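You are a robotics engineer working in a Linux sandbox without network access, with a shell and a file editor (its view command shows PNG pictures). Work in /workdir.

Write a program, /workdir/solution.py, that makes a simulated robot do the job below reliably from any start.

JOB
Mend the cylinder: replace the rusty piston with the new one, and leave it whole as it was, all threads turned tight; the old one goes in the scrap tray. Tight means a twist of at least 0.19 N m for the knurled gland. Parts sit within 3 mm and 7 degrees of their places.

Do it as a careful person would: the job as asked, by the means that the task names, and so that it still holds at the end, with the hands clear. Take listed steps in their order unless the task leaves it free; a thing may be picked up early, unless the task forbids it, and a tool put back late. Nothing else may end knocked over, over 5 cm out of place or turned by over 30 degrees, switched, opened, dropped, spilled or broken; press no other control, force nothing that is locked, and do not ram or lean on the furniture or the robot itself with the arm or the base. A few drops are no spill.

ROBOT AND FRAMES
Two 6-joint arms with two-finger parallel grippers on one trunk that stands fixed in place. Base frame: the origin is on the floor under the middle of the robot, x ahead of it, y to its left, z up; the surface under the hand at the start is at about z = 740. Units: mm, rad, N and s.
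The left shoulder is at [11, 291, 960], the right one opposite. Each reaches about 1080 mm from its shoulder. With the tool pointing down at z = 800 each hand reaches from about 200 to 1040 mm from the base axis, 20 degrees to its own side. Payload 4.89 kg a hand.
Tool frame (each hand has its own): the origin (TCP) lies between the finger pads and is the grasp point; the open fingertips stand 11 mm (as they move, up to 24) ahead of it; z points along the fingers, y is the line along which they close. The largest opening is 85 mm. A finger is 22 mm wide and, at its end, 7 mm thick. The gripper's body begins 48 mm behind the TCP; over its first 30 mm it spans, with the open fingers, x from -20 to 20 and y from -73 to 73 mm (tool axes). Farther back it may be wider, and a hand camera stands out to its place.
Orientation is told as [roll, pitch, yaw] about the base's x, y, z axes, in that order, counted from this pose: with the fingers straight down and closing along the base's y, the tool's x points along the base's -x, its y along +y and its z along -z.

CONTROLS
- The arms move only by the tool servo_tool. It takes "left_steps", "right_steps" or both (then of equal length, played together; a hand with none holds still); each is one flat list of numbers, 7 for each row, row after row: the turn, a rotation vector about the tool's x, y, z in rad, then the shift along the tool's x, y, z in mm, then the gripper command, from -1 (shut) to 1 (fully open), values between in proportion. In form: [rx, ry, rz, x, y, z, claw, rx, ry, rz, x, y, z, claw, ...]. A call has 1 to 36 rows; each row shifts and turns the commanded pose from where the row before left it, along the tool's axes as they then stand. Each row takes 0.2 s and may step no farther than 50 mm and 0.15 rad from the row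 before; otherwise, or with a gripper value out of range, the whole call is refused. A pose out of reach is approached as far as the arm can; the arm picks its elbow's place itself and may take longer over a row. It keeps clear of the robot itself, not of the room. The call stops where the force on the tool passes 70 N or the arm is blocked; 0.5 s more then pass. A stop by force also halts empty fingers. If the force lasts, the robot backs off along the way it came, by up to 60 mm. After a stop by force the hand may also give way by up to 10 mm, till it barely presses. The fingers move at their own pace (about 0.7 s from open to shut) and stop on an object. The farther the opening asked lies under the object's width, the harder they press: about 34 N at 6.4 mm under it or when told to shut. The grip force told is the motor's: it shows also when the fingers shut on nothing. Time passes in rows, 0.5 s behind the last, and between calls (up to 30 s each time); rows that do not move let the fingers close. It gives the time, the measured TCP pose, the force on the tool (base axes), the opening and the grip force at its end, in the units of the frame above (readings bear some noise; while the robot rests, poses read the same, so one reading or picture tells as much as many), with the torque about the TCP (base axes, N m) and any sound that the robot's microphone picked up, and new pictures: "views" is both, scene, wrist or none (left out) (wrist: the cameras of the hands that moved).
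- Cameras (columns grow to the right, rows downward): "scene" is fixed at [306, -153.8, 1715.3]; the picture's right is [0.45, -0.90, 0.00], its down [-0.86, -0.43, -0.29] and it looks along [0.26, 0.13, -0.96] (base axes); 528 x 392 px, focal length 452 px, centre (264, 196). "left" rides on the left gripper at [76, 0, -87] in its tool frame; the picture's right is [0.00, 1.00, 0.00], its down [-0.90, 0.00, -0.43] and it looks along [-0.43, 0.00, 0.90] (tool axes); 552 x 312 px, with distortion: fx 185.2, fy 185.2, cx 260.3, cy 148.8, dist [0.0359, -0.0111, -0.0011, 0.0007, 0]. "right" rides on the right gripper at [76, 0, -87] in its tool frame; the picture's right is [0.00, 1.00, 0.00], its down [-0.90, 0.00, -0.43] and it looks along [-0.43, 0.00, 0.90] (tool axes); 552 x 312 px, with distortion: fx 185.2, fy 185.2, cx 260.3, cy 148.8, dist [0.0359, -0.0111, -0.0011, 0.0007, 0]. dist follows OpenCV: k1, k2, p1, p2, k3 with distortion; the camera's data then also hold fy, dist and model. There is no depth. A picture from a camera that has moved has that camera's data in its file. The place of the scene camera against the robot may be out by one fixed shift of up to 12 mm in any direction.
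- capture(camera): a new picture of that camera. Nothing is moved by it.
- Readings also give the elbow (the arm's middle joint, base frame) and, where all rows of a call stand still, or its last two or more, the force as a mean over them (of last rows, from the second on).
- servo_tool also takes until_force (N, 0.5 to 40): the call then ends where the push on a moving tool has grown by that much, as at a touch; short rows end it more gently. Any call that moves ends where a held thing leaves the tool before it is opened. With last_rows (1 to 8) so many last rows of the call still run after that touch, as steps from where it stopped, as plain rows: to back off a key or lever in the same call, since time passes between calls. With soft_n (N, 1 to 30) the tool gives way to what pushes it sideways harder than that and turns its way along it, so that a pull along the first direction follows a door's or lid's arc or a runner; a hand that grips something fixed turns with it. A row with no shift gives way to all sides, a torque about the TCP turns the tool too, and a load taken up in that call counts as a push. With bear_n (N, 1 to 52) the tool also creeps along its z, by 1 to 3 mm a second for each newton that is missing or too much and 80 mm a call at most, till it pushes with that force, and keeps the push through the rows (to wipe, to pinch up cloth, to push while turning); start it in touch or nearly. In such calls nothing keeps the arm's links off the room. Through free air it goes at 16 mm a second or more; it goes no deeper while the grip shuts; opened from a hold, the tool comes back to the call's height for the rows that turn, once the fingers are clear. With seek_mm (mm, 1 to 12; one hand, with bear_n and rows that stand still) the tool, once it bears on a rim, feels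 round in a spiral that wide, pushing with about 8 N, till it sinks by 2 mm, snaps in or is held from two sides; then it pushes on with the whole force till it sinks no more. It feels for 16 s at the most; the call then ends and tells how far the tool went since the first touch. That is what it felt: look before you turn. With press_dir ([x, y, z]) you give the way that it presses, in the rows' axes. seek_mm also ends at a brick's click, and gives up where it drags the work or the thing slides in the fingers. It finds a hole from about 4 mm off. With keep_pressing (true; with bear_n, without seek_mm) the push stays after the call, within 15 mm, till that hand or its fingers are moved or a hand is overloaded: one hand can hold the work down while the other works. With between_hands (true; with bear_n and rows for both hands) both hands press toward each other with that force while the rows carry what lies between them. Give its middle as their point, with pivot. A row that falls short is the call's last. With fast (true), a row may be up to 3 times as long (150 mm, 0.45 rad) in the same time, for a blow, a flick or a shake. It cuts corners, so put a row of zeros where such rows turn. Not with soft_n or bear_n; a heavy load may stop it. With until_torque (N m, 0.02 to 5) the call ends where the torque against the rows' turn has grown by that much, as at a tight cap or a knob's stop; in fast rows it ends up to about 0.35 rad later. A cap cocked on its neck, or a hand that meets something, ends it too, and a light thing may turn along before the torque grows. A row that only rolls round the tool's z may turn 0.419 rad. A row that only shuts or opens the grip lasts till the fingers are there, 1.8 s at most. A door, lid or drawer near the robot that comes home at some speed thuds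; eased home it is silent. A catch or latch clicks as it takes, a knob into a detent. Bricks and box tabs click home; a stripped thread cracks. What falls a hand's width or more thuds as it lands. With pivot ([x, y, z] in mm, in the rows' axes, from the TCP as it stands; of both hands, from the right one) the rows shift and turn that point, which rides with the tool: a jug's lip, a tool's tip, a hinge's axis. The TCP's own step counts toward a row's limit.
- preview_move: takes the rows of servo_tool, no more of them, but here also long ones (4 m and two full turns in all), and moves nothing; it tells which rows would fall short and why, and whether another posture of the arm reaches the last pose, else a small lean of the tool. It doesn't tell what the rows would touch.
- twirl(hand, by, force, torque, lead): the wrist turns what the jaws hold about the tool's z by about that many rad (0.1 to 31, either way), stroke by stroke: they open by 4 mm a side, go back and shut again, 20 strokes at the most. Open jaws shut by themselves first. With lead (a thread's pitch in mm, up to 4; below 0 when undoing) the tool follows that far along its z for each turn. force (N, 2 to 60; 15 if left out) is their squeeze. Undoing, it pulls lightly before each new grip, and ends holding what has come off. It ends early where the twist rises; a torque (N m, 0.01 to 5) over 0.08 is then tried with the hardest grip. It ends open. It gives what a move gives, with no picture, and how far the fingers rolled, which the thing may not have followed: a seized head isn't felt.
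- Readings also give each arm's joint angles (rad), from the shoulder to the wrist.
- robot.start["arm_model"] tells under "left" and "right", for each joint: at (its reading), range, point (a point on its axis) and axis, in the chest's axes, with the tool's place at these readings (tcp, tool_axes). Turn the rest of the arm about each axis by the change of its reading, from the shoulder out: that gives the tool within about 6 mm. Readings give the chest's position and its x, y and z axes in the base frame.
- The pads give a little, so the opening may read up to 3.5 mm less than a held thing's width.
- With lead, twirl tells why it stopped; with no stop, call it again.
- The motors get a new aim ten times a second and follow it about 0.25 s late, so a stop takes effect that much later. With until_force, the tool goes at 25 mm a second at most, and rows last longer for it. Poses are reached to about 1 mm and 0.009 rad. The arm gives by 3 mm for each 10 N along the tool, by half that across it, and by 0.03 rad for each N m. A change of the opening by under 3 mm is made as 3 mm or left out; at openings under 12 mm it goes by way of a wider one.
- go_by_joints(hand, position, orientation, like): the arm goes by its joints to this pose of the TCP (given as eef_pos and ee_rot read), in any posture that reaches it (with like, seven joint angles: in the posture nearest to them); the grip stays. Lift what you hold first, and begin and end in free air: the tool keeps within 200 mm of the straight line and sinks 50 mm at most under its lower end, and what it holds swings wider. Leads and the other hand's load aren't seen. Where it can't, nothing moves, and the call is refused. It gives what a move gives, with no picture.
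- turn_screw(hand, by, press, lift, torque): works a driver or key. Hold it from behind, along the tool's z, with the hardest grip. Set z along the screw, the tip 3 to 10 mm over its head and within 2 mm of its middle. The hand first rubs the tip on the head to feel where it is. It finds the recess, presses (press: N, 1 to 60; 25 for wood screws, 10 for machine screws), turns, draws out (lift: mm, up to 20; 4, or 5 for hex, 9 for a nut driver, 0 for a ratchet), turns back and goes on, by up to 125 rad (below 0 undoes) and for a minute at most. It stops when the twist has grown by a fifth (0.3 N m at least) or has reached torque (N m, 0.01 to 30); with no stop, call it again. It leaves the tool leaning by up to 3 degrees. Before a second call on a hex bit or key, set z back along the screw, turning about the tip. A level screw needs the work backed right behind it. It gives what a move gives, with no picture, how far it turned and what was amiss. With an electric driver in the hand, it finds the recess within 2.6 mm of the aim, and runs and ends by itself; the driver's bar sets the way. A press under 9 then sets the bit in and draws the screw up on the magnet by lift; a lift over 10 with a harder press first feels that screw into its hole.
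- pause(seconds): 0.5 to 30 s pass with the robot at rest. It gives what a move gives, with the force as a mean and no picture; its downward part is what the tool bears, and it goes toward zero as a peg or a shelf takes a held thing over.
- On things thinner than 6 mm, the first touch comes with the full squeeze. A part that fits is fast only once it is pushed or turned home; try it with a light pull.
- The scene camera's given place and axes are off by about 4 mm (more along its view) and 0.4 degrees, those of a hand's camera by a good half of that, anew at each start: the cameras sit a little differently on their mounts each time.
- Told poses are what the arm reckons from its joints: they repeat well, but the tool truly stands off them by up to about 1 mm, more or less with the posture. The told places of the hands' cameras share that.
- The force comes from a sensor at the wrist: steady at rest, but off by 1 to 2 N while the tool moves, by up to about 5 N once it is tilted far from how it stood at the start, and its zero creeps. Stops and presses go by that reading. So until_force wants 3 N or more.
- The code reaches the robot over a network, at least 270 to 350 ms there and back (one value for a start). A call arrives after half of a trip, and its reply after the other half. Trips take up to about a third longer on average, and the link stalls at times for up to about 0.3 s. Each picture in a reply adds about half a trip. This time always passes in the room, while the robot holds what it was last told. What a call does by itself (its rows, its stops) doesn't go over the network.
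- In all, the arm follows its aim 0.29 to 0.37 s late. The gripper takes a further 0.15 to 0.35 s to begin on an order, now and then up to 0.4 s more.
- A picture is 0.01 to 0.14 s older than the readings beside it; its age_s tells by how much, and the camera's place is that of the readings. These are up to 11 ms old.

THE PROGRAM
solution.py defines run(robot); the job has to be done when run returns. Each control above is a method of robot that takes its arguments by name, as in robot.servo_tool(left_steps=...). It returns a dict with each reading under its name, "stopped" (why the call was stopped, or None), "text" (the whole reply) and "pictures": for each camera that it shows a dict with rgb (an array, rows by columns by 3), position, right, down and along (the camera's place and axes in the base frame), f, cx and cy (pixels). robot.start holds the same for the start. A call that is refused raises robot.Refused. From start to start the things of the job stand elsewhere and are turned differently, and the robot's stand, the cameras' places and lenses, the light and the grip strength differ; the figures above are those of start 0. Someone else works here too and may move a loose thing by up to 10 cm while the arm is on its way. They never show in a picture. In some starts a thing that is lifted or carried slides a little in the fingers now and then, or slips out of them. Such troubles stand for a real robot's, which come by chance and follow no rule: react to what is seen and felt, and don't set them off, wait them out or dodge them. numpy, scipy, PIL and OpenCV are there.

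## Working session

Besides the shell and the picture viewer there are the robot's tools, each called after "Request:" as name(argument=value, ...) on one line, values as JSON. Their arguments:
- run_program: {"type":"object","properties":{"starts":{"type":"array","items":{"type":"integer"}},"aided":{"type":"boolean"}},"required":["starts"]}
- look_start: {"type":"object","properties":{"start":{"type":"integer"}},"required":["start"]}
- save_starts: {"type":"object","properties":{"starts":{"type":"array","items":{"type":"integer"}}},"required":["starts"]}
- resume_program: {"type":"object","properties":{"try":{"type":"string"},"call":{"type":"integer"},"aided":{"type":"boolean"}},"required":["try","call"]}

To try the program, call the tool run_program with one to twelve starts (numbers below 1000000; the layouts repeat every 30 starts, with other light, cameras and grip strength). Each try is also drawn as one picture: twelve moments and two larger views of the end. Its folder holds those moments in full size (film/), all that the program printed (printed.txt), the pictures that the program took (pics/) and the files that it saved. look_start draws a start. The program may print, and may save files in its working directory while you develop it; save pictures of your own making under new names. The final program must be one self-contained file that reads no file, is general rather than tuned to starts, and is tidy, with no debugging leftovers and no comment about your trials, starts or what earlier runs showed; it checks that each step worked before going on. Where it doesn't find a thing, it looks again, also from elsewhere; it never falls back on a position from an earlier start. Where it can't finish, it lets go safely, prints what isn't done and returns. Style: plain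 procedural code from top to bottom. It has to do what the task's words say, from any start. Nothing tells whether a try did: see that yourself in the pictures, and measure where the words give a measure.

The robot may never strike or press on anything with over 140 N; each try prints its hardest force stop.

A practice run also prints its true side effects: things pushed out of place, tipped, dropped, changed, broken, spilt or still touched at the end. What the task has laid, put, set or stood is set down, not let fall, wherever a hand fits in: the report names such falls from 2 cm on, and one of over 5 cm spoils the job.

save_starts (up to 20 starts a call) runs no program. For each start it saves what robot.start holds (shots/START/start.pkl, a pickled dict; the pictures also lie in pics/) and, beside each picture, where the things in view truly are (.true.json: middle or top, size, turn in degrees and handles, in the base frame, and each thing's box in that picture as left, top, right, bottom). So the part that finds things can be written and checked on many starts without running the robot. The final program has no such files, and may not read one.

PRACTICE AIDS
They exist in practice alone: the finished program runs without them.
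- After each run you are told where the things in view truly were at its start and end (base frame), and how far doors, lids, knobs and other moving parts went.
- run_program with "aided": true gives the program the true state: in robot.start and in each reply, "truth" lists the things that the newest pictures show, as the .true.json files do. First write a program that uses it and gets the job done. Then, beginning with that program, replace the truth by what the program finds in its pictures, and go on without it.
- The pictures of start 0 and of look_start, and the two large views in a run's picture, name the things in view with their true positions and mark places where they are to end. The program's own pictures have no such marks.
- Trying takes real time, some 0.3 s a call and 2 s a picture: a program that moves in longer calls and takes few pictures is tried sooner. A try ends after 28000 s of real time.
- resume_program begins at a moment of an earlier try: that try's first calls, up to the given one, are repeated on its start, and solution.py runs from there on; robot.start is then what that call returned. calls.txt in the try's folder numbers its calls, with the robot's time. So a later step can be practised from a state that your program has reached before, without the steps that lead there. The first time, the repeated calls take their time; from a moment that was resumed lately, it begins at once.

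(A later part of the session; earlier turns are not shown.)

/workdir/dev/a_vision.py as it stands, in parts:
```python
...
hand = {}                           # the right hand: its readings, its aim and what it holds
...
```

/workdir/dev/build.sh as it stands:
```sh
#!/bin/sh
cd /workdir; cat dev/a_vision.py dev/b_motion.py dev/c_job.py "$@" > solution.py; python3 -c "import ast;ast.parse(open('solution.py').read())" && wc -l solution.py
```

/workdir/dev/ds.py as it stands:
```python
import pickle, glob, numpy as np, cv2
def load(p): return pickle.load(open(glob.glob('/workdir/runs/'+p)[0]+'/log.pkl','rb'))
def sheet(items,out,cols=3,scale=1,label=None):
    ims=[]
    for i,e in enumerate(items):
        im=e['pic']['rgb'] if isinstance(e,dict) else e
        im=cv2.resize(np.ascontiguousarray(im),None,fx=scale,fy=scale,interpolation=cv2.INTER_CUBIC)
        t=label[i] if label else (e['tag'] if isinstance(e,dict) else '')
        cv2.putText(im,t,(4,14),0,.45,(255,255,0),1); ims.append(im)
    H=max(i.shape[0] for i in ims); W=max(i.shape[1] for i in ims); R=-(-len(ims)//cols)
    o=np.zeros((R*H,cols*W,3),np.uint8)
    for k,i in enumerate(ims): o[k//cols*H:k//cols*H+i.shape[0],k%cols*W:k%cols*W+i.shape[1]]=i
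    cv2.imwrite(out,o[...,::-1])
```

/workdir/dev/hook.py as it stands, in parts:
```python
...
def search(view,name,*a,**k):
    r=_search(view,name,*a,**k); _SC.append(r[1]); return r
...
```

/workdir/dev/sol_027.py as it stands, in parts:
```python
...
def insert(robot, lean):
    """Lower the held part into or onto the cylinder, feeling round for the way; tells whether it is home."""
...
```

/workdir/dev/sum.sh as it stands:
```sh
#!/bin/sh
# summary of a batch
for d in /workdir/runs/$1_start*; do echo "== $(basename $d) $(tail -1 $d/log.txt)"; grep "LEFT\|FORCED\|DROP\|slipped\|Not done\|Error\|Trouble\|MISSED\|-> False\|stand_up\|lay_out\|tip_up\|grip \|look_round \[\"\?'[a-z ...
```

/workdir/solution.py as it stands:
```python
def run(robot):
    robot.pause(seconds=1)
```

```bash
cd /workdir && cp dev/sol_027.py solution.py; sed -n '/984.0 #389 screw/,/install guard/p' runs/025_start35/log.txt | cut -c1-175 | sed 's/  */ /g'; python3 - <<'E'
import sys; sys.path.insert(0,'dev')
from ds import *
L=load('025_start35')
for i,e in enumerate(L):
    if i<38: continue
    T={t['name']:t for t in e['truth'] or []}
    print(i,round(e['t']),e['tag'],*[(n[:7],T[n]['centre'],T[n]['tilt']) for n in ('new piston','knurled gland','stop sleeve') if n in T]) if i%2==0 else 0
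E
```

```text
38 554 is_below barrel ('new pis', [551.0, -175.0, 825.0], 0) ('knurled', [479.0, -281.0, 755.0], 0) ('stop sl', [551.0, -174.0, 921.0], 0)
40 598 locate barrel ('new pis', [551.0, -175.0, 825.0], 0) ('knurled', [479.0, -281.0, 755.0], 0) ('stop sl', [551.0, -176.0, 792.0], 0)
42 609 locate barrel ('new pis', [551.0, -175.0, 825.0], 0) ('knurled', [479.0, -281.0, 755.0], 0) ('stop sl', [551.0, -176.0, 792.0], 0)
44 619 locate gland ('new pis', [551.0, -175.0, 825.0], 0) ('knurled', [479.0, -281.0, 755.0], 0)
46 678 locate barrel ('new pis', [551.0, -175.0, 825.0], 0) ('knurled', [560.0, -269.0, 755.0], 180) ('stop sl', [551.0, -175.0, 792.0], 0)
48 689 locate barrel ('new pis', [551.0, -175.0, 825.0], 0) ('knurled', [560.0, -269.0, 755.0], 180) ('stop sl', [551.0, -175.0, 792.0], 0)
50 701 locate gland ('new pis', [551.0, -175.0, 825.0], 0) ('knurled', [560.0, -269.0, 755.0], 180) ('stop sl', [551.0, -175.0, 792.0], 0)
52 709 free_stretch gland ('new pis', [551.0, -175.0, 825.0], 0) ('knurled', [560.0, -269.0, 755.0], 180) ('stop sl', [551.0, -175.0, 792.0], 0)
54 755 locate gland
56 794 locate gland ('new pis', [551.0, -175.0, 825.0], 0) ('knurled', [417.0, -22.0, 768.0], 90) ('stop sl', [551.0, -175.0, 792.0], 0)
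58 835 locate gland ('new pis', [551.0, -175.0, 825.0], 0) ('knurled', [416.0, -26.0, 755.0], 0) ('stop sl', [551.0, -175.0, 792.0], 0)
60 846 locate gland ('new pis', [551.0, -175.0, 825.0], 0) ('knurled', [416.0, -26.0, 755.0], 0)
62 874 locate barrel ('new pis', [551.0, -175.0, 825.0], 0) ('knurled', [414.0, -11.0, 755.0], 0) ('stop sl', [551.0, -175.0, 792.0], 0)
64 886 locate gland ('new pis', [551.0, -175.0, 825.0], 0) ('knurled', [414.0, -11.0, 755.0], 0)
66 916 locate barrel ('new pis', [551.0, -175.0, 825.0], 0) ('knurled', [389.0, 191.0, 755.0], 0) ('stop sl', [551.0, -175.0, 792.0], 0)
68 924 look_round  ('new pis', [551.0, -175.0, 825.0], 0) ('knurled', [389.0, 191.0, 755.0], 0) ('stop sl', [551.0, -175.0, 792.0], 0)
70 936 locate gland ('new pis', [551.0, -175.0, 825.0], 0) ('knurled', [389.0, 191.0, 755.0], 0)
72 980 locate barrel ('new pis', [551.0, -174.0, 825.0], 0) ('knurled', [551.0, -174.0, 836.0], 0)
74 991 locate barrel ('new pis', [551.0, -174.0, 825.0], 0) ('knurled', [551.0, -174.0, 836.0], 0)
76 1099 locate barrel ('new pis', [552.0, -173.0, 825.0], 0) ('knurled', [552.0, -174.0, 832.0], 0)
78 1110 locate guard ('new pis', [552.0, -173.0, 825.0], 0) ('knurled', [552.0, -174.0, 832.0], 0)
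80 1134 is_below barrel ('new pis', [552.0, -173.0, 825.0], 0) ('knurled', [552.0, -174.0, 832.0], 0)
82 1176 locate barrel ('new pis', [552.0, -173.0, 825.0], 0) ('knurled', [552.0, -174.0, 832.0], 0)
84 1187 locate barrel ('new pis', [552.0, -173.0, 825.0], 0) ('knurled', [552.0, -174.0, 832.0], 0)
86 1216 locate barrel ('new pis', [552.0, -173.0, 825.0], 0) ('knurled', [552.0, -174.0, 832.0], 0)
88 1228 locate tray ('new pis', [552.0, -173.0, 825.0], 0) ('knurled', [552.0, -174.0, 832.0], 0)
90 1238 locate rusty piston ('new pis', [552.0, -173.0, 825.0], 0) ('knurled', [552.0, -174.0, 832.0], 0)
92 1260 is_below tray ('new pis', [552.0, -173.0, 825.0], 0) ('knurled', [552.0, -174.0, 832.0], 0)
94 1283 locate rusty piston ('new pis', [552.0, -173.0, 825.0], 0) ('knurled', [552.0, -174.0, 832.0], 0)
```

```bash
cd /workdir; dev/build.sh dev/hook.py; cmp solution.py dev/sol_027.py
```

```text
1038 solution.py
```

Request:
run_program(starts=[106,107,108,109,110,111,112,113,114,115,116,117], aided=false)

```text
start 106: the program ran to its end; ended at 623 s after 263 calls; force stops 0; side effects: none; picture: runs/030_start106/film.png
truly, at the start (base frame, mm): cylinder barrel middle [603.0, -113.0, 784.0], turned -100.0 degrees; new piston middle [477.0, -13.0, 803.0], turned 156.0 degrees; thread guard middle [603.0, -113.0, 881.0], turned -100.0 degrees; knurled gland middle [603.0, -113.0, 832.0], turned -100.0 degrees; rusty piston middle [603.0, -113.0, 825.0], turned -100.0 degrees; scrap tray top [490.0, 130.0, 744.0], turned 67.0 degrees; thin lobed hub middle [660.0, -445.0, 756.0], turned -55.0 degrees; leaflet middle [834.0, 75.0, 873.0], turned -83.0 degrees; scrap tray middle [490.0, 130.0, 755.0], turned -113.0 degrees; thick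 lobed hub middle [531.0, -445.0, 756.0], turned -90.0 degrees; flex disc middle [695.0, -575.0, 746.0], turned -90.0 degrees; leaflet middle [879.0, -630.0, 873.0], turned -90.0 degrees; flange screw middle [686.0, -707.0, 763.0], turned -90.0 degrees; flange screw middle [638.0, -707.0, 763.0], turned -90.0 degrees
truly, at the end (base frame, mm): cylinder barrel middle [603.0, -116.0, 784.0], turned -102.0 degrees; new piston middle [603.0, -116.0, 825.0], turned 153.0 degrees; thread guard middle [603.0, -117.0, 881.0], turned -100.0 degrees; knurled gland middle [603.0, -116.0, 832.0], turned 29.0 degrees; rusty piston middle [490.0, 130.0, 807.0], turned -50.0 degrees; scrap tray top [490.0, 130.0, 744.0], turned 67.0 degrees; brown box inner wall middle [375.0, 648.0, 741.0], turned to 0.0 degrees (shut 90.0, open 0.0); brown box wall top middle [375.0, 675.0, 741.0], turned to -0.0 degrees (shut 90.0, open 0.0); scrap tray middle [490.0, 130.0, 755.0], turned -113.0 degrees; brown box right front ear middle [481.0, 701.0, 741.0], turned to -0.0 degrees (shut 90.0, open 0.0); brown box front wall middle [375.0, 703.0, 741.0], turned to -0.0 degrees (shut 90.0, open 0.0); collar middle [564.0, 715.0, 748.0], turned -90.0 degrees
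truly, parts that move: brown box inner wall turns from 90 (shut) to 0 (open) degrees: 0 at the start, 0 to 0 on the way, 0 at the end; brown box wall top turns from 90 (shut) to 0 (open) degrees: -0 at the start, -0 to -0 on the way, -0 at the end; brown box right front ear turns from 90 (shut) to 0 (open) degrees: -0 at the start, -0 to -0 on the way, -0 at the end; brown box front wall turns from 90 (shut) to 0 (open) degrees: -0 at the start, -0 to -0 on the way, -0 at the end

start 107: the program ran to its end; ended at 794 s after 313 calls; force stops 0; side effects: none; picture: runs/030_start107/film.png
truly, at the start (base frame, mm): cylinder barrel middle [451.0, 17.0, 784.0], turned -72.0 degrees; new piston middle [570.0, -48.0, 803.0], turned -115.0 degrees; thread guard middle [451.0, 17.0, 881.0], turned -72.0 degrees; knurled gland middle [451.0, 17.0, 832.0], turned -72.0 degrees; rusty piston middle [451.0, 17.0, 825.0], turned -72.0 degrees; scrap tray top [590.0, 168.0, 744.0], turned 79.0 degrees; thin lobed hub middle [660.0, -395.0, 756.0], turned -55.0 degrees; thick lobed hub middle [531.0, -395.0, 756.0], turned -90.0 degrees; leaflet middle [848.0, 67.0, 873.0], turned -90.0 degrees; scrap tray middle [590.0, 168.0, 755.0], turned -101.0 degrees
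truly, at the end (base frame, mm): cylinder barrel middle [448.0, 15.0, 784.0], turned -76.0 degrees; new piston middle [449.0, 15.0, 825.0], turned -121.0 degrees; thread guard middle [449.0, 14.0, 881.0], turned -73.0 degrees; knurled gland middle [448.0, 15.0, 832.0], turned 75.0 degrees; rusty piston middle [590.0, 168.0, 807.0], turned -30.0 degrees; scrap tray top [590.0, 168.0, 744.0], turned 79.0 degrees; brown box inner wall middle [375.0, 698.0, 741.0], turned to 0.0 degrees (shut 90.0, open 0.0); brown box wall top middle [375.0, 725.0, 741.0], turned to -0.0 degrees (shut 90.0, open 0.0); brown box right front ear middle [481.0, 751.0, 741.0], turned to -0.0 degrees (shut 90.0, open 0.0)
truly, parts that move: brown box inner wall turns from 90 (shut) to 0 (open) degrees: 0 at the start, 0 to 0 on the way, 0 at the end; brown box wall top turns from 90 (shut) to 0 (open) degrees: -0 at the start, -0 to -0 on the way, -0 at the end; brown box right front ear turns from 90 (shut) to 0 (open) degrees: -0 at the start, -0 to -0 on the way, -0 at the end

start 108: the program ran to its end; ended at 937 s after 374 calls; force stops 0; side effects: none; picture: runs/030_start108/film.png
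truly, at the start (base frame, mm): cylinder barrel middle [588.0, -115.0, 784.0], turned -94.0 degrees; new piston middle [568.0, -325.0, 803.0], turned -172.0 degrees; thread guard middle [588.0, -115.0, 881.0], turned -94.0 degrees; knurled gland middle [588.0, -115.0, 832.0], turned -94.0 degrees; rusty piston middle [588.0, -115.0, 825.0], turned -94.0 degrees; scrap tray top [635.0, 55.0, 744.0], turned 65.0 degrees; scrap tray middle [635.0, 55.0, 755.0], turned -115.0 degrees; thick lobed hub middle [581.0, -545.0, 756.0], turned -90.0 degrees; thin lobed hub middle [711.0, -544.0, 756.0], turned -55.0 degrees; leaflet middle [895.0, -110.0, 873.0], turned -86.0 degrees
truly, at the end (base frame, mm): cylinder barrel middle [586.0, -120.0, 784.0], turned -96.0 degrees; new piston middle [586.0, -120.0, 825.0], turned -174.0 degrees; thread guard middle [586.0, -121.0, 881.0], turned -135.0 degrees; knurled gland middle [586.0, -120.0, 832.0], turned 50.0 degrees; rusty piston middle [635.0, 55.0, 807.0], turned -17.0 degrees; scrap tray top [635.0, 55.0, 744.0], turned 65.0 degrees; brown box inner wall middle [425.0, 548.0, 741.0], turned to 0.0 degrees (shut 90.0, open 0.0); brown box wall top middle [425.0, 575.0, 741.0], turned to -0.0 degrees (shut 90.0, open 0.0); brown box front wall middle [425.0, 603.0, 741.0], turned to -0.0 degrees (shut 90.0, open 0.0); brown box right front ear middle [530.0, 601.0, 741.0], turned to -0.0 degrees (shut 90.0, open 0.0); brown box left front ear middle [319.0, 601.0, 741.0], turned to -0.0 degrees (shut 90.0, open 0.0); collar middle [614.0, 615.0, 748.0], turned -90.0 degrees; brown box middle [425.0, 713.0, 741.0], turned 0.0 degrees; scrap tray middle [635.0, 55.0, 755.0], turned -115.0 degrees; brown box right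 side middle [530.0, 714.0, 741.0], turned to 0.0 degrees (shut 90.0, open 0.0); coupling spider middle [614.0, 695.0, 748.0], turned -90.0 degrees
truly, parts that move: brown box inner wall turns from 90 (shut) to 0 (open) degrees: 0 at the start, 0 to 0 on the way, 0 at the end; brown box wall top turns from 90 (shut) to 0 (open) degrees: -0 at the start, -0 to -0 on the way, -0 at the end; brown box front wall turns from 90 (shut) to 0 (open) degrees: -0 at the start, -0 to -0 on the way, -0 at the end; brown box right front ear turns from 90 (shut) to 0 (open) degrees: -0 at the start, -0 to -0 on the way, -0 at the end; brown box right side turns from 90 (shut) to 0 (open) degrees: 0 at the start, 0 to 0 on the way, 0 at the end; brown box left front ear turns from 90 (shut) to 0 (open) degrees: -0 at the start, -0 to -0 on the way, -0 at the end

start 109: the program ran to its end; ended at 695 s after 276 calls; force stops 0; side effects: none; picture: runs/030_start109/film.png
truly, at the start (base frame, mm): cylinder barrel middle [659.0, -34.0, 784.0], turned -154.0 degrees; new piston middle [548.0, -137.0, 803.0], turned 70.0 degrees; thread guard middle [659.0, -34.0, 881.0], turned -154.0 degrees; knurled gland middle [659.0, -34.0, 832.0], turned -154.0 degrees; rusty piston middle [659.0, -34.0, 825.0], turned -154.0 degrees; scrap tray top [569.0, 149.0, 744.0], turned 94.0 degrees; scrap tray middle [569.0, 149.0, 755.0], turned -86.0 degrees; thick lobed hub middle [531.0, -445.0, 756.0], turned -90.0 degrees
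truly, at the end (base frame, mm): cylinder barrel middle [659.0, -38.0, 784.0], turned -154.0 degrees; new piston middle [659.0, -39.0, 825.0], turned 69.0 degrees; thread guard middle [660.0, -39.0, 881.0], turned -151.0 degrees; knurled gland middle [659.0, -38.0, 832.0], turned -17.0 degrees; rusty piston middle [569.0, 148.0, 807.0], turned -105.0 degrees; scrap tray top [569.0, 149.0, 744.0], turned 94.0 degrees; brown box inner wall middle [375.0, 648.0, 741.0], turned to 0.0 degrees (shut 90.0, open 0.0); brown box wall top middle [375.0, 675.0, 741.0], turned to -0.0 degrees (shut 90.0, open 0.0); brown box right front ear middle [480.0, 701.0, 741.0], turned to -0.0 degrees (shut 90.0, open 0.0); brown box front wall middle [375.0, 703.0, 741.0], turned to -0.0 degrees (shut 90.0, open 0.0); collar middle [564.0, 715.0, 748.0], turned -90.0 degrees; scrap tray middle [569.0, 149.0, 755.0], turned -86.0 degrees
truly, parts that move: brown box inner wall turns from 90 (shut) to 0 (open) degrees: 0 at the start, 0 to 0 on the way, 0 at the end; brown box wall top turns from 90 (shut) to 0 (open) degrees: -0 at the start, -0 to -0 on the way, -0 at the end; brown box right front ear turns from 90 (shut) to 0 (open) degrees: -0 at the start, -0 to -0 on the way, -0 at the end; brown box front wall turns from 90 (shut) to 0 (open) degrees: -0 at the start, -0 to -0 on the way, -0 at the end

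start 110: the program ran to its end; ended at 671 s after 263 calls; force stops 0; side effects: none; picture: runs/030_start110/film.png
truly, at the start (base frame, mm): cylinder barrel middle [574.0, 104.0, 784.0], turned -90.0 degrees; new piston middle [535.0, -20.0, 803.0], turned -90.0 degrees; thread guard middle [574.0, 104.0, 881.0], turned -90.0 degrees; knurled gland middle [574.0, 104.0, 832.0], turned -90.0 degrees; rusty piston middle [574.0, 104.0, 825.0], turned -90.0 degrees; scrap tray top [680.0, -58.0, 744.0], turned -86.0 degrees; thick lobed hub middle [581.0, -395.0, 756.0], turned -90.0 degrees; thin lobed hub middle [710.0, -395.0, 756.0], turned -55.0 degrees; scrap tray middle [680.0, -58.0, 755.0], turned 94.0 degrees; leaflet middle [890.0, -27.0, 873.0], turned -88.0 degrees
truly, at the end (base frame, mm): cylinder barrel middle [573.0, 107.0, 784.0], turned -90.0 degrees; new piston middle [574.0, 107.0, 825.0], turned -91.0 degrees; thread guard middle [573.0, 107.0, 881.0], turned -90.0 degrees; knurled gland middle [573.0, 107.0, 832.0], turned 58.0 degrees; rusty piston middle [680.0, -59.0, 807.0], turned -36.0 degrees; scrap tray top [680.0, -58.0, 744.0], turned -86.0 degrees; brown box inner wall middle [425.0, 698.0, 741.0], turned to 0.0 degrees (shut 90.0, open 0.0); brown box wall top middle [425.0, 725.0, 741.0], turned to -0.0 degrees (shut 90.0, open 0.0); scrap tray middle [680.0, -58.0, 755.0], turned 94.0 degrees; brown box front wall middle [425.0, 753.0, 741.0], turned to -0.0 degrees (shut 90.0, open 0.0); brown box right front ear middle [531.0, 751.0, 741.0], turned to -0.0 degrees (shut 90.0, open 0.0)
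truly, parts that move: brown box inner wall turns from 90 (shut) to 0 (open) degrees: 0 at the start, 0 to 0 on the way, 0 at the end; brown box wall top turns from 90 (shut) to 0 (open) degrees: -0 at the start, -0 to -0 on the way, -0 at the end; brown box front wall turns from 90 (shut) to 0 (open) degrees: -0 at the start, -0 to -0 on the way, -0 at the end; brown box right front ear turns from 90 (shut) to 0 (open) degrees: -0 at the start, -0 to -0 on the way, -0 at the end

start 111: the program ran to its end; ended at 648 s after 265 calls; force stops 0; side effects: none; picture: runs/030_start111/film.png
truly, at the start (base frame, mm): cylinder barrel middle [569.0, 53.0, 784.0], turned -103.0 degrees; new piston middle [523.0, -67.0, 803.0], turned -125.0 degrees; thread guard middle [569.0, 53.0, 881.0], turned -103.0 degrees; knurled gland middle [569.0, 53.0, 832.0], turned -103.0 degrees; rusty piston middle [569.0, 53.0, 825.0], turned -103.0 degrees; scrap tray top [539.0, 191.0, 744.0], turned 99.0 degrees; thick lobed hub middle [581.0, -395.0, 756.0], turned -90.0 degrees; scrap tray middle [539.0, 191.0, 755.0], turned -81.0 degrees; thin lobed hub middle [710.0, -395.0, 756.0], turned -55.0 degrees
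truly, at the end (base frame, mm): cylinder barrel middle [567.0, 52.0, 784.0], turned -103.0 degrees; new piston middle [568.0, 52.0, 825.0], turned -125.0 degrees; thread guard middle [568.0, 52.0, 881.0], turned -104.0 degrees; knurled gland middle [567.0, 52.0, 832.0], turned 55.0 degrees; rusty piston middle [539.0, 191.0, 807.0], turned -24.0 degrees; scrap tray top [539.0, 191.0, 744.0], turned 99.0 degrees; brown box inner wall middle [425.0, 698.0, 741.0], turned to 0.0 degrees (shut 90.0, open 0.0); brown box wall top middle [425.0, 725.0, 741.0], turned to -0.0 degrees (shut 90.0, open 0.0); brown box front wall middle [425.0, 753.0, 741.0], turned to -0.0 degrees (shut 90.0, open 0.0)
truly, parts that move: brown box inner wall turns from 90 (shut) to 0 (open) degrees: 0 at the start, 0 to 0 on the way, 0 at the end; brown box wall top turns from 90 (shut) to 0 (open) degrees: -0 at the start, -0 to -0 on the way, -0 at the end; brown box front wall turns from 90 (shut) to 0 (open) degrees: -0 at the start, -0 to -0 on the way, -0 at the end

start 112: the program ran to its end; ended at 739 s after 293 calls; force stops 0; side effects: none; picture: runs/030_start112/film.png
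truly, at the start (base frame, mm): cylinder barrel middle [542.0, -91.0, 784.0], turned -87.0 degrees; new piston middle [514.0, 13.0, 803.0], turned 81.0 degrees; thread guard middle [542.0, -91.0, 881.0], turned -87.0 degrees; knurled gland middle [542.0, -91.0, 832.0], turned -87.0 degrees; rusty piston middle [542.0, -91.0, 825.0], turned -87.0 degrees; scrap tray top [507.0, 198.0, 744.0], turned 95.0 degrees; scrap tray middle [507.0, 198.0, 755.0], turned -85.0 degrees; leaflet middle [872.0, 49.0, 873.0], turned -91.0 degrees; thick lobed hub middle [531.0, -445.0, 756.0], turned -90.0 degrees
truly, at the end (base frame, mm): cylinder barrel middle [540.0, -89.0, 784.0], turned -88.0 degrees; new piston middle [540.0, -89.0, 825.0], turned 79.0 degrees; thread guard middle [540.0, -88.0, 881.0], turned -64.0 degrees; knurled gland middle [540.0, -89.0, 832.0], turned 87.0 degrees; rusty piston middle [507.0, 199.0, 807.0], turned -32.0 degrees; scrap tray top [507.0, 198.0, 744.0], turned 95.0 degrees; brown box inner wall middle [375.0, 648.0, 741.0], turned to 0.0 degrees (shut 90.0, open 0.0); brown box wall top middle [375.0, 675.0, 741.0], turned to -0.0 degrees (shut 90.0, open 0.0); brown box right front ear middle [481.0, 701.0, 741.0], turned to -0.0 degrees (shut 90.0, open 0.0); collar middle [564.0, 715.0, 748.0], turned -90.0 degrees
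truly, parts that move: brown box inner wall turns from 90 (shut) to 0 (open) degrees: 0 at the start, 0 to 0 on the way, 0 at the end; brown box wall top turns from 90 (shut) to 0 (open) degrees: -0 at the start, -0 to -0 on the way, -0 at the end; brown box right front ear turns from 90 (shut) to 0 (open) degrees: -0 at the start, -0 to -0 on the way, -0 at the end; brown box front wall turns from 90 (shut) to 0 (open) degrees: -0 at the start, -0 to -0 on the way, -0 at the end

start 113: the program ran to its end; ended at 689 s after 278 calls; force stops 0; side effects: none; picture: runs/030_start113/film.png
truly, at the start (base frame, mm): cylinder barrel middle [616.0, -138.0, 784.0], turned -81.0 degrees; new piston middle [361.0, -178.0, 803.0], turned 135.0 degrees; thread guard middle [616.0, -138.0, 881.0], turned -81.0 degrees; knurled gland middle [616.0, -138.0, 832.0], turned -81.0 degrees; rusty piston middle [616.0, -138.0, 825.0], turned -81.0 degrees; scrap tray top [494.0, 63.0, 744.0], turned 87.0 degrees; thin lobed hub middle [660.0, -545.0, 756.0], turned -55.0 degrees; scrap tray middle [494.0, 63.0, 755.0], turned -93.0 degrees; thick lobed hub middle [531.0, -545.0, 756.0], turned -90.0 degrees; flex disc middle [695.0, -675.0, 746.0], turned -90.0 degrees; leaflet middle [819.0, -240.0, 873.0], turned -78.0 degrees; leaflet middle [879.0, -730.0, 873.0], turned -90.0 degrees
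truly, at the end (base frame, mm): cylinder barrel middle [617.0, -141.0, 784.0], turned -82.0 degrees; new piston middle [617.0, -141.0, 825.0], turned 135.0 degrees; thread guard middle [617.0, -141.0, 881.0], turned -81.0 degrees; knurled gland middle [617.0, -141.0, 832.0], turned 54.0 degrees; rusty piston middle [496.0, 63.0, 807.0], turned -33.0 degrees; scrap tray top [494.0, 63.0, 744.0], turned 87.0 degrees; brown box inner wall middle [375.0, 548.0, 741.0], turned to 0.0 degrees (shut 90.0, open 0.0); brown box right front ear middle [481.0, 601.0, 741.0], turned to -0.0 degrees (shut 90.0, open 0.0); brown box wall top middle [375.0, 575.0, 741.0], turned to -0.0 degrees (shut 90.0, open 0.0); brown box front wall middle [375.0, 603.0, 741.0], turned to -0.0 degrees (shut 90.0, open 0.0); scrap tray middle [494.0, 63.0, 755.0], turned -93.0 degrees; collar middle [564.0, 615.0, 748.0], turned -90.0 degrees; brown box right side middle [481.0, 713.0, 741.0], turned to 0.0 degrees (shut 90.0, open 0.0); coupling spider middle [564.0, 695.0, 748.0], turned -90.0 degrees; brown box middle [375.0, 713.0, 741.0], turned 0.0 degrees
truly, parts that move: brown box inner wall turns from 90 (shut) to 0 (open) degrees: 0 at the start, 0 to 0 on the way, 0 at the end; brown box right front ear turns from 90 (shut) to 0 (open) degrees: -0 at the start, -0 to -0 on the way, -0 at the end; brown box wall top turns from 90 (shut) to 0 (open) degrees: -0 at the start, -0 to -0 on the way, -0 at the end; brown box front wall turns from 90 (shut) to 0 (open) degrees: -0 at the start, -0 to -0 on the way, -0 at the end; brown box right side turns from 90 (shut) to 0 (open) degrees: 0 at the start, 0 to 0 on the way, 0 at the end; brown box left front ear turns from 90 (shut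) to 0 (open) degrees: -0 at the start, -0 to -0 on the way, -0 at the end

start 114: the program ran to its end; ended at 678 s after 267 calls; force stops 0; side effects: none; picture: runs/030_start114/film.png
truly, at the start (base frame, mm): cylinder barrel middle [626.0, -236.0, 784.0], turned -78.0 degrees; new piston middle [678.0, -53.0, 803.0], turned 15.0 degrees; thread guard middle [626.0, -236.0, 881.0], turned -78.0 degrees; knurled gland middle [626.0, -236.0, 832.0], turned -78.0 degrees; rusty piston middle [626.0, -236.0, 825.0], turned -78.0 degrees; scrap tray top [599.0, 45.0, 744.0], turned 92.0 degrees; scrap tray middle [599.0, 45.0, 755.0], turned -88.0 degrees; thick lobed hub middle [581.0, -495.0, 756.0], turned -90.0 degrees; thin lobed hub middle [710.0, -495.0, 756.0], turned -55.0 degrees; flex disc middle [745.0, -625.0, 746.0], turned -90.0 degrees; leaflet middle [891.0, 6.0, 873.0], turned -98.0 degrees; flange screw middle [688.0, -757.0, 763.0], turned -90.0 degrees
truly, at the end (base frame, mm): cylinder barrel middle [625.0, -236.0, 784.0], turned -86.0 degrees; new piston middle [626.0, -236.0, 825.0], turned 6.0 degrees; thread guard middle [626.0, -236.0, 881.0], turned -75.0 degrees; knurled gland middle [625.0, -236.0, 832.0], turned 91.0 degrees; rusty piston middle [602.0, 45.0, 807.0], turned 19.0 degrees; scrap tray top [599.0, 45.0, 744.0], turned 92.0 degrees; brown box inner wall middle [425.0, 598.0, 741.0], turned to 0.0 degrees (shut 90.0, open 0.0); brown box wall top middle [425.0, 625.0, 741.0], turned to -0.0 degrees (shut 90.0, open 0.0); brown box front wall middle [425.0, 653.0, 741.0], turned to -0.0 degrees (shut 90.0, open 0.0); brown box right front ear middle [531.0, 651.0, 741.0], turned to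 -0.0 degrees (shut 90.0, open 0.0); scrap tray middle [599.0, 45.0, 755.0], turned -88.0 degrees; collar middle [614.0, 665.0, 748.0], turned -90.0 degrees
truly, parts that move: brown box inner wall turns from 90 (shut) to 0 (open) degrees: 0 at the start, 0 to 0 on the way, 0 at the end; brown box wall top turns from 90 (shut) to 0 (open) degrees: -0 at the start, -0 to -0 on the way, -0 at the end; brown box front wall turns from 90 (shut) to 0 (open) degrees: -0 at the start, -0 to -0 on the way, -0 at the end; brown box right front ear turns from 90 (shut) to 0 (open) degrees: -0 at the start, -0 to -0 on the way, -0 at the end; brown box left front ear turns from 90 (shut) to 0 (open) degrees: -0 at the start, -0 to -0 on the way, -0 at the end

start 115: the program ran to its end; ended at 658 s after 264 calls; force stops 0; side effects: none; picture: runs/030_start115/film.png
truly, at the start (base frame, mm): cylinder barrel middle [693.0, -83.0, 784.0], turned -109.0 degrees; new piston middle [524.0, -99.0, 803.0], turned 152.0 degrees; thread guard middle [693.0, -83.0, 881.0], turned -109.0 degrees; knurled gland middle [693.0, -83.0, 832.0], turned -109.0 degrees; rusty piston middle [693.0, -83.0, 825.0], turned -109.0 degrees; scrap tray top [626.0, 105.0, 744.0], turned 69.0 degrees; scrap tray middle [626.0, 105.0, 755.0], turned -111.0 degrees
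truly, at the end (base frame, mm): cylinder barrel middle [693.0, -83.0, 784.0], turned -106.0 degrees; new piston middle [693.0, -83.0, 825.0], turned 150.0 degrees; thread guard middle [693.0, -84.0, 881.0], turned -152.0 degrees; knurled gland middle [693.0, -83.0, 832.0], turned 41.0 degrees; rusty piston middle [628.0, 105.0, 807.0], turned -28.0 degrees; scrap tray top [626.0, 105.0, 744.0], turned 69.0 degrees; brown box inner wall middle [425.0, 598.0, 741.0], turned to 0.0 degrees (shut 90.0, open 0.0); brown box wall top middle [425.0, 625.0, 741.0], turned to -0.0 degrees (shut 90.0, open 0.0); brown box front wall middle [425.0, 653.0, 741.0], turned to -0.0 degrees (shut 90.0, open 0.0); brown box right front ear middle [531.0, 651.0, 741.0], turned to -0.0 degrees (shut 90.0, open 0.0); brown box left front ear middle [319.0, 651.0, 741.0], turned to -0.0 degrees (shut 90.0, open 0.0); collar middle [614.0, 665.0, 748.0], turned -90.0 degrees; scrap tray middle [626.0, 105.0, 755.0], turned -111.0 degrees
truly, parts that move: brown box inner wall turns from 90 (shut) to 0 (open) degrees: 0 at the start, 0 to 0 on the way, 0 at the end; brown box wall top turns from 90 (shut) to 0 (open) degrees: -0 at the start, -0 to -0 on the way, -0 at the end; brown box front wall turns from 90 (shut) to 0 (open) degrees: -0 at the start, -0 to -0 on the way, -0 at the end; brown box right front ear turns from 90 (shut) to 0 (open) degrees: -0 at the start, -0 to -0 on the way, -0 at the end; brown box left front ear turns from 90 (shut) to 0 (open) degrees: -0 at the start, -0 to -0 on the way, -0 at the end

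start 116: the program ran to its end; ended at 837 s after 328 calls; force stops 0; side effects: none; picture: runs/030_start116/film.png
truly, at the start (base frame, mm): cylinder barrel middle [710.0, -41.0, 784.0], turned -113.0 degrees; new piston middle [611.0, -7.0, 803.0], turned -110.0 degrees; thread guard middle [710.0, -41.0, 881.0], turned -113.0 degrees; knurled gland middle [710.0, -41.0, 832.0], turned -113.0 degrees; rusty piston middle [710.0, -41.0, 825.0], turned -113.0 degrees; scrap tray top [650.0, 307.0, 744.0], turned 84.0 degrees; thick lobed hub middle [631.0, -345.0, 756.0], turned -90.0 degrees; scrap tray middle [650.0, 307.0, 755.0], turned -96.0 degrees; thin lobed hub middle [760.0, -345.0, 756.0], turned -55.0 degrees; leaflet middle [914.0, -11.0, 873.0], turned -93.0 degrees
truly, at the end (base frame, mm): cylinder barrel middle [709.0, -41.0, 784.0], turned -112.0 degrees; new piston middle [709.0, -42.0, 825.0], turned -110.0 degrees; thread guard middle [709.0, -41.0, 881.0], turned 171.0 degrees; knurled gland middle [709.0, -41.0, 832.0], turned 45.0 degrees; rusty piston middle [649.0, 308.0, 807.0], turned -23.0 degrees; scrap tray top [650.0, 307.0, 744.0], turned 84.0 degrees; brown box inner wall middle [475.0, 748.0, 741.0], turned to 0.0 degrees (shut 90.0, open 0.0)
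truly, parts that move: brown box inner wall turns from 90 (shut) to 0 (open) degrees: 0 at the start, 0 to 0 on the way, 0 at the end

start 117: the program ran to its end; ended at 659 s after 265 calls; force stops 0; side effects: none; picture: runs/030_start117/film.png
truly, at the start (base frame, mm): cylinder barrel middle [580.0, -66.0, 784.0], turned -74.0 degrees; new piston middle [655.0, -179.0, 803.0], turned 151.0 degrees; thread guard middle [580.0, -66.0, 881.0], turned -74.0 degrees; knurled gland middle [580.0, -66.0, 832.0], turned -74.0 degrees; rusty piston middle [580.0, -66.0, 825.0], turned -74.0 degrees; scrap tray top [608.0, 132.0, 744.0], turned 101.0 degrees; scrap tray middle [608.0, 132.0, 755.0], turned -79.0 degrees; thick lobed hub middle [531.0, -445.0, 756.0], turned -90.0 degrees; thin lobed hub middle [660.0, -445.0, 756.0], turned -55.0 degrees; leaflet middle [854.0, 83.0, 873.0], turned -96.0 degrees
truly, at the end (base frame, mm): cylinder barrel middle [579.0, -69.0, 784.0], turned -78.0 degrees; new piston middle [579.0, -70.0, 825.0], turned 147.0 degrees; thread guard middle [579.0, -69.0, 881.0], turned -60.0 degrees; knurled gland middle [579.0, -69.0, 832.0], turned 77.0 degrees; rusty piston middle [610.0, 131.0, 807.0], turned -29.0 degrees; scrap tray top [608.0, 132.0, 744.0], turned 101.0 degrees; brown box inner wall middle [375.0, 648.0, 741.0], turned to 0.0 degrees (shut 90.0, open 0.0); brown box wall top middle [375.0, 675.0, 741.0], turned to -0.0 degrees (shut 90.0, open 0.0); brown box right front ear middle [481.0, 701.0, 741.0], turned to -0.0 degrees (shut 90.0, open 0.0); brown box front wall middle [375.0, 703.0, 741.0], turned to -0.0 degrees (shut 90.0, open 0.0); collar middle [564.0, 715.0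, 748.0], turned -90.0 degrees; scrap tray middle [608.0, 132.0, 755.0], turned -79.0 degrees
truly, parts that move: brown box inner wall turns from 90 (shut) to 0 (open) degrees: 0 at the start, 0 to 0 on the way, 0 at the end; brown box wall top turns from 90 (shut) to 0 (open) degrees: -0 at the start, -0 to -0 on the way, -0 at the end; brown box right front ear turns from 90 (shut) to 0 (open) degrees: -0 at the start, -0 to -0 on the way, -0 at the end; brown box front wall turns from 90 (shut) to 0 (open) degrees: -0 at the start, -0 to -0 on the way, -0 at the end
```

```bash
cd /workdir; dev/sum.sh 030 | cut -c1-130 | grep -v "^The .* slipped"; for d in runs/030_start*; do echo -n "${d: -3}: "; grep "bear_n': 13" $d/log.txt | sed 's/.*foot//' | awk '{printf "%s ",$7; z=$1} END{printf "| z %s | ",z}';  grep "SIGN sleeve" $d/log.txt | awk '{printf "%s ",$3}'; tail -2 $d/log.txt | head -1 | cut -c1-22; done
```

```text
== 030_start106 END 622.5
 . {'bear_n': 13} p [ 603.7 -116.4 847.3] foot 107.3 yaw 1.79 push 12.1 twist 0.38 op 54.5
== 030_start107 END 793.2
 LEFT op 0.0
 DROP at [ 415.8 -174.8 213.7] op 0.0 barrel [446.9 14.5]
 -> ['[ 443.5 -173.9] yaw 5 tilt 97', '0.25 0.64']
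 -> pic 50 [ 445.8 -172.9] yaw 5 tilt 97 | 0.18 0.15 0.63 0.60
 652.1 #262 stand_up rusty piston
 656.8 #264 lay_out rusty piston [495.0, -260.0] 0.35 0
 grip [456.16, -171.97, 771.01] 0.09 0 39
 -> pic 53 [ 486.8 -263.8] yaw 20 tilt 97 | 0.15 0.17 0.62 0.62
 698.0 #277 tip_up rusty piston 0.35
 . {'bear_n': 13} p [447.5 15.8 847.9] foot 107.9 yaw 2.10 push 13.5 twist 0.35 op 54.0
== 030_start108 END 936.8
 LEFT op 0.0
 DROP at [ 475.1 -110.3 101.9] op 0.0 barrel [ 588.1 -117.1]
 -> ['[ 462. -111.8] yaw 177 tilt 90', '0.66 0.70 0.47']
 -> pic 7 [ 437.9 -111.4] yaw 1 tilt 90 | 0.55 0.55 0.67 0.70 0.37 0.38
 53.7 #26 stand_up guard
 57.8 #28 lay_out guard [460.0, -200.0] -0.23 0
 grip [448.44, -111.32, 766.05] 0.01 0 19
 -> pic 10 [ 450.5 -201.6] yaw 345 tilt 90 | 0.52 0.51 0.70 0.68 0.37 0.37
 97.0 #41 tip_up guard -0.27
 -> pic 12 [ 462.1 -205.7] yaw 0 tilt 180 | 0.48 0.31 0.46 0.35 0.69 0.60
 135.1 #54 tip_up guard -0.23
 -> pic 14 [ 475.3 -209.8] yaw 166 tilt 90 | 0.54 0.53 0.71 0.70 0.38 0.37
 173.3 #67 tip_up guard -0.25
 LEFT op 0.0
 DROP at [ 465.2 -206.9 28.2] op 0.0 barrel [ 588.1 -117.1]
 -> ['[ 411.2 -235. ] yaw 330 tilt 90', '0.77 0.83 0.50']
 -> pic 18 [ 430.4 -245.7] yaw 151 tilt 90 | 0.53 0.52 0.71 0.71 0.39 0.37
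 212.6 #83 stand_up guard
 216.7 #85 lay_out guard [420.0, -130.0] 1.04 0
 grip [421.24, -240.56, 766.05] -0.51 0 19
 -> pic 21 [ 424.2 -119.3] yaw 240 tilt 90 | 0.62 0.61 0.74 0.71 0.44 0.44
 258.1 #98 tip_up guard 1.05
 . {'bear_n': 13} p [ 586.3 -120.5 846. ] foot 106.0 yaw 1.79 push 12.9 twist 0.37 op 55.4
== 030_start109 END 694.0
 MISSED [475.54, -55.82, 768.0] 0.00 0.00 56
 -> ['[ 431.2 -123.7] yaw 0 tilt 180', '0.00 0.00 0.00 0.55 0.38 0.56']
 . {'bear_n': 13} p [659.3 -38.5 847.4] foot 107.4 yaw 2.01 push 12.4 twist 0.35 op 54.9
== 030_start110 END 670.6
 . {'bear_n': 13} p [572.7 107.6 846.7] foot 106.7 yaw 2.18 push 11.9 twist 0.35 op 55.8
== 030_start111 END 647.5
 . {'bear_n': 13} p [567.2 52.9 847.1] foot 107.1 yaw 2.12 push 12.4 twist 0.36 op 55.4
== 030_start112 END 738.5
 LEFT op 0.8
 DROP at [ 539.9 -215.3 179.2] op 0.8 barrel [541.2 -90. ]
 MISSED [425.85, -89.46, 767.0] 0.00 0.00 19
 . {'bear_n': 13} p [540.2 -90.2 847.8] foot 107.8 yaw 1.80 push 14.4 twist 0.36 op 54.0
== 030_start113 END 688.3
 MISSED [506.21, -164.43, 767.0] -0.25 0.00 19
 . {'bear_n': 13} p [ 617. -142.6 847.3] foot 107.3 yaw 1.74 push 13.2 twist 0.35 op 54.0
== 030_start114 END 677.0
 . {'bear_n': 13} p [ 625.8 -236.9 846.2] foot 106.2 yaw 1.37 push 14.0 twist 0.43 op 55.2
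== 030_start115 END 657.3
 . {'bear_n': 13} p [692.8 -82.9 846.8] foot 106.8 yaw 1.86 push 12.6 twist 0.36 op 55.6
== 030_start116 END 836.5
 LEFT op 0.0
 DROP at [699.7 -69.5 173.1] op 0.0 barrel [709.4 -41.1]
 -> pic 45 [ 512.7 -127.7] yaw 106 tilt 90 | 0.60 0.65 0.72 0.73 0.45 0.50
 631.2 #253 stand_up guard
 635.6 #255 lay_out guard [535.0, -205.0] 0.06 0
 grip [509.76, -117.65, 766.05] 1.85 0 19
 -> pic 48 [ 523.7 -194.7] yaw 6 tilt 90 | 0.57 0.56 0.69 0.69 0.41 0.41
 681.6 #268 tip_up guard 0.11
 . {'bear_n': 13} p [709.9 -40.5 845.8] foot 105.8 yaw 1.99 push 12.8 twist 0.35 op 55.6
== 030_start117 END 658.1
 . {'bear_n': 13} p [578.7 -69.3 846.2] foot 106.2 yaw 1.87 push 13.3 twist 0.34 op 56.0
106: 0.06 0.06 0.10 0.19 0.25 0.30 0.35 0.35 0.38 | z 107.3 | 1.44 1.14 1.09 0.40 The cylinder is mended
107: 0.05 0.05 0.05 0.12 0.16 0.20 0.28 0.30 0.35 | z 107.9 | 1.29 1.18 1.24 0.69 The cylinder is mended
108: 0.06 0.04 0.11 0.20 0.25 0.28 0.22 0.33 0.37 | z 106.0 | 1.24 1.08 1.11 0.74 The cylinder is mended
109: 0.03 0.04 0.10 0.22 0.26 0.30 0.35 | z 107.4 | 1.17 1.07 1.07 0.61 The cylinder is mended
110: 0.04 0.03 0.05 0.16 0.20 0.26 0.32 0.35 | z 106.7 | 1.47 1.03 0.99 0.41 The cylinder is mended
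111: 0.02 0.01 0.05 0.17 0.19 0.25 0.29 0.36 | z 107.1 | 1.42 1.01 1.04 0.57 The cylinder is mended
112: 0.05 0.03 0.05 0.02 0.21 0.27 0.31 0.33 0.36 | z 107.8 | 1.38 1.15 1.16 0.54 The cylinder is mended
113: 0.02 -0.03 0.08 0.19 0.26 0.26 0.18 0.30 0.35 | z 107.3 | 1.39 0.98 1.26 0.34 The cylinder is mended
114: 0.05 0.06 0.06 0.16 0.22 0.26 0.31 0.13 0.29 0.34 0.43 | z 106.2 | 1.39 1.15 0.83 0.53 The cylinder is mended
115: 0.03 0.03 0.08 0.17 0.22 0.27 0.30 0.36 | z 106.8 | 1.29 1.14 1.06 0.66 The cylinder is mended
116: 0.06 0.06 0.11 0.21 0.26 0.32 0.35 | z 105.8 | 1.40 1.07 1.09 0.49 The cylinder is mended
117: 0.04 0.03 0.05 0.12 0.17 0.21 0.28 0.32 0.34 | z 106.2 | 1.34 0.99 1.11 0.59 The cylinder is mended
```

```bash
cd /workdir && dev/build.sh && (python3 -m pyflakes solution.py 2>&1 | head; python3 - <<'E'
import ast,re
s=open('solution.py').read(); t=ast.parse(s)
names=[n.name for n in t.body if isinstance(n,(ast.FunctionDef,ast.ClassDef))]
for n in t.body:
    if isinstance(n,ast.Assign):
        for x in ast.walk(n.targets[0]):
            if isinstance(x,ast.Name): names.append(x.id)
    if isinstance(n,(ast.Import,ast.ImportFrom)): names+=[(a.asname or a.name) for a in n.names]
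for n in names:
    if len(re.findall(r'\b%s\b'%n,s))<2: print('unused',n)
print('longest line',max(map(len,s.split('\n'))))
print('no docstring:',[n.name for n in t.body if isinstance(n,ast.FunctionDef) and not ast.get_docstring(n)])
for k in 'point axes aim_axes middle aim yaw lean push twist opening held hold jaws wanted_lean width'.split(): print(k,len(re.findall(r'hand(?:\[|\.get\()"%s"'%k,s)),end='; ')
E
); grep -n "open(\|pickle\|truth\|start [0-9]\|trial\|debug" solution.py; grep -n "#" solution.py | cut -c1-150
```

```text
959 solution.py
python3.13: No module named pyflakes
unused run
unused Z
unused TILT
longest line 118
no docstring: ['drum', 'block', 'turn_of', 'place_of', 'obstacles', 'distances', 'ramp', 'snap', 'pixels', 'at_height', 'shift_up', 'jaws', 'wrap', 'stand_up', 'take', 'set_aside', 'seat_of', 'install', 'scrap', 'ease_off', 'refit_gland', 'run']
point 8; axes 3; aim_axes 5; middle 4; aim 14; yaw 6; lean 1; push 2; twist 4; opening 4; held 10; hold 4; jaws 6; wanted_lean 2; width 3; 19:TRAVEL = 935.0                      # height at which an empty hand clears all the parts
21:CAMERA = np.array([76.0, 0, -87])   # in tool axes
26:SPOTS = GRID.reshape(2, -1).T       # where things are looked for and set down
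30:LEAN = np.pi / 6                    # a hand that leans this much gets past a rod and reaches farther
31:CORE = 10.5                         # from a part's foot to the middle of its widest drum
32:GAP = 24.0                          # by how much the open fingers are wider than a part
33:THREAD = 18.7                       # turn of the gland from resting on the barrel to tight
34:TIGHT = 0.33                        # twist to end on: the 0.19 asked for, thread friction and a margin
35:SEEN = 0.3                          # least contrast that counts as seeing a thing
36:SCREWED = ("barrel", 76)            # how the gland sits when it is on its thread
38:hand = {}                           # the right hand: its readings, its aim and what it holds
39:where = {}                          # loose thing -> place
40:riding = {}                         # part -> (what it sits on, height above that one's foot)
41:paper = np.zeros(len(SPOTS))        # for each spot, how high a leaflet stands there
42:bare = np.zeros(len(SPOTS), bool)   # for each spot, whether it was last seen as bare mat
43:alien = np.zeros(len(SPOTS), bool)  # for each spot, whether it is taken by something not of this job
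54:# ---------------------------------------------------------------- shapes
91:# The ways a thing can rest on the table: its tilt, the height of its foot, and how it looks then.
92:# A look is a list of solids, each with its colour and its share of the score.
111:# What shows of a part that sits on or in the cylinder.
120:# width: across the grip; grip: height of the TCP above the part's foot; girth: of its widest drum;
121:# slide: how far it can slide down in the fingers and still be held;
122:# entry, seat: height of its foot above the table where it meets the cylinder and where it is let go.
178:# ---------------------------------------------------------------- seeing
271:        n, i = np.nonzero(a * b < 0)        # outline: one face looks toward the eye, the other away
320:# ---------------------------------------------------------------- moving
339:    middle = reply["right_joint angles"][0]         # yaw at the middle of the wrist's travel
360:        if "left the tool" in (reply["stopped"] or ""):     # the fingers may yet catch it by a narrower part
476:# ---------------------------------------------------------------- finding things
595:# ---------------------------------------------------------------- standing up what has toppled
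677:# ---------------------------------------------------------------- handling parts
742:        sinks = name == "sleeve"        # the fingers can't follow it into the bore; it slides down the rod
781:# ---------------------------------------------------------------- the thread
841:        while hand["yaw"] > hand["middle"] - 2.4 and hand["point"][2] > TABLE + 101.5:     # palm off the rod
862:# ---------------------------------------------------------------- the job
```

```bash
cd /workdir && python3 - <<'E'
import glob,re,numpy as np
first=[];jumps=[];last=[]
for f in sorted(glob.glob('runs/0[23][0-9]_start*/log.txt')):
    t=[float(re.search(r'twist (\S+)',l)[1]) for l in open(f) if "bear_n': 13" in l]
    if len(t)<5: continue
    first+=t[:2]; last.append((max(t[:-1]),t[-1],f[5:17]))
    jumps+=[t[i]-max(t[:i]) for i in range(2,len(t)) if max(t[:i])>0.14]
first=np.array(first); jumps=np.array(jumps)
print(len(last),'free-running readings: pct 0/5/50/95/100',np.percentile(first,[0,5,50,95,100]))
print('rise over the best before: ',np.percentile(jumps,[0,5,50,95,99,100]),len(jumps))
print(sorted(last)[:8])
E
```

```text
31 free-running readings: pct 0/5/50/95/100 [-0.03  0.    0.04  0.06  0.06]
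rise over the best before:  [-0.18    0.      0.04    0.08    0.1328  0.14  ] 125
[(0.19, 0.33, '025_start33/'), (0.25, 0.29, '023_start53/'), (0.25, 0.36, '022_start13/'), (0.26, 0.33, '022_start23/'), (0.26, 0.36, '022_start27/'), (0.27, 0.35, '023_start32/'), (0.28, 0.33, '025_start44/'), (0.28, 0.34, '025_start35/')]
```

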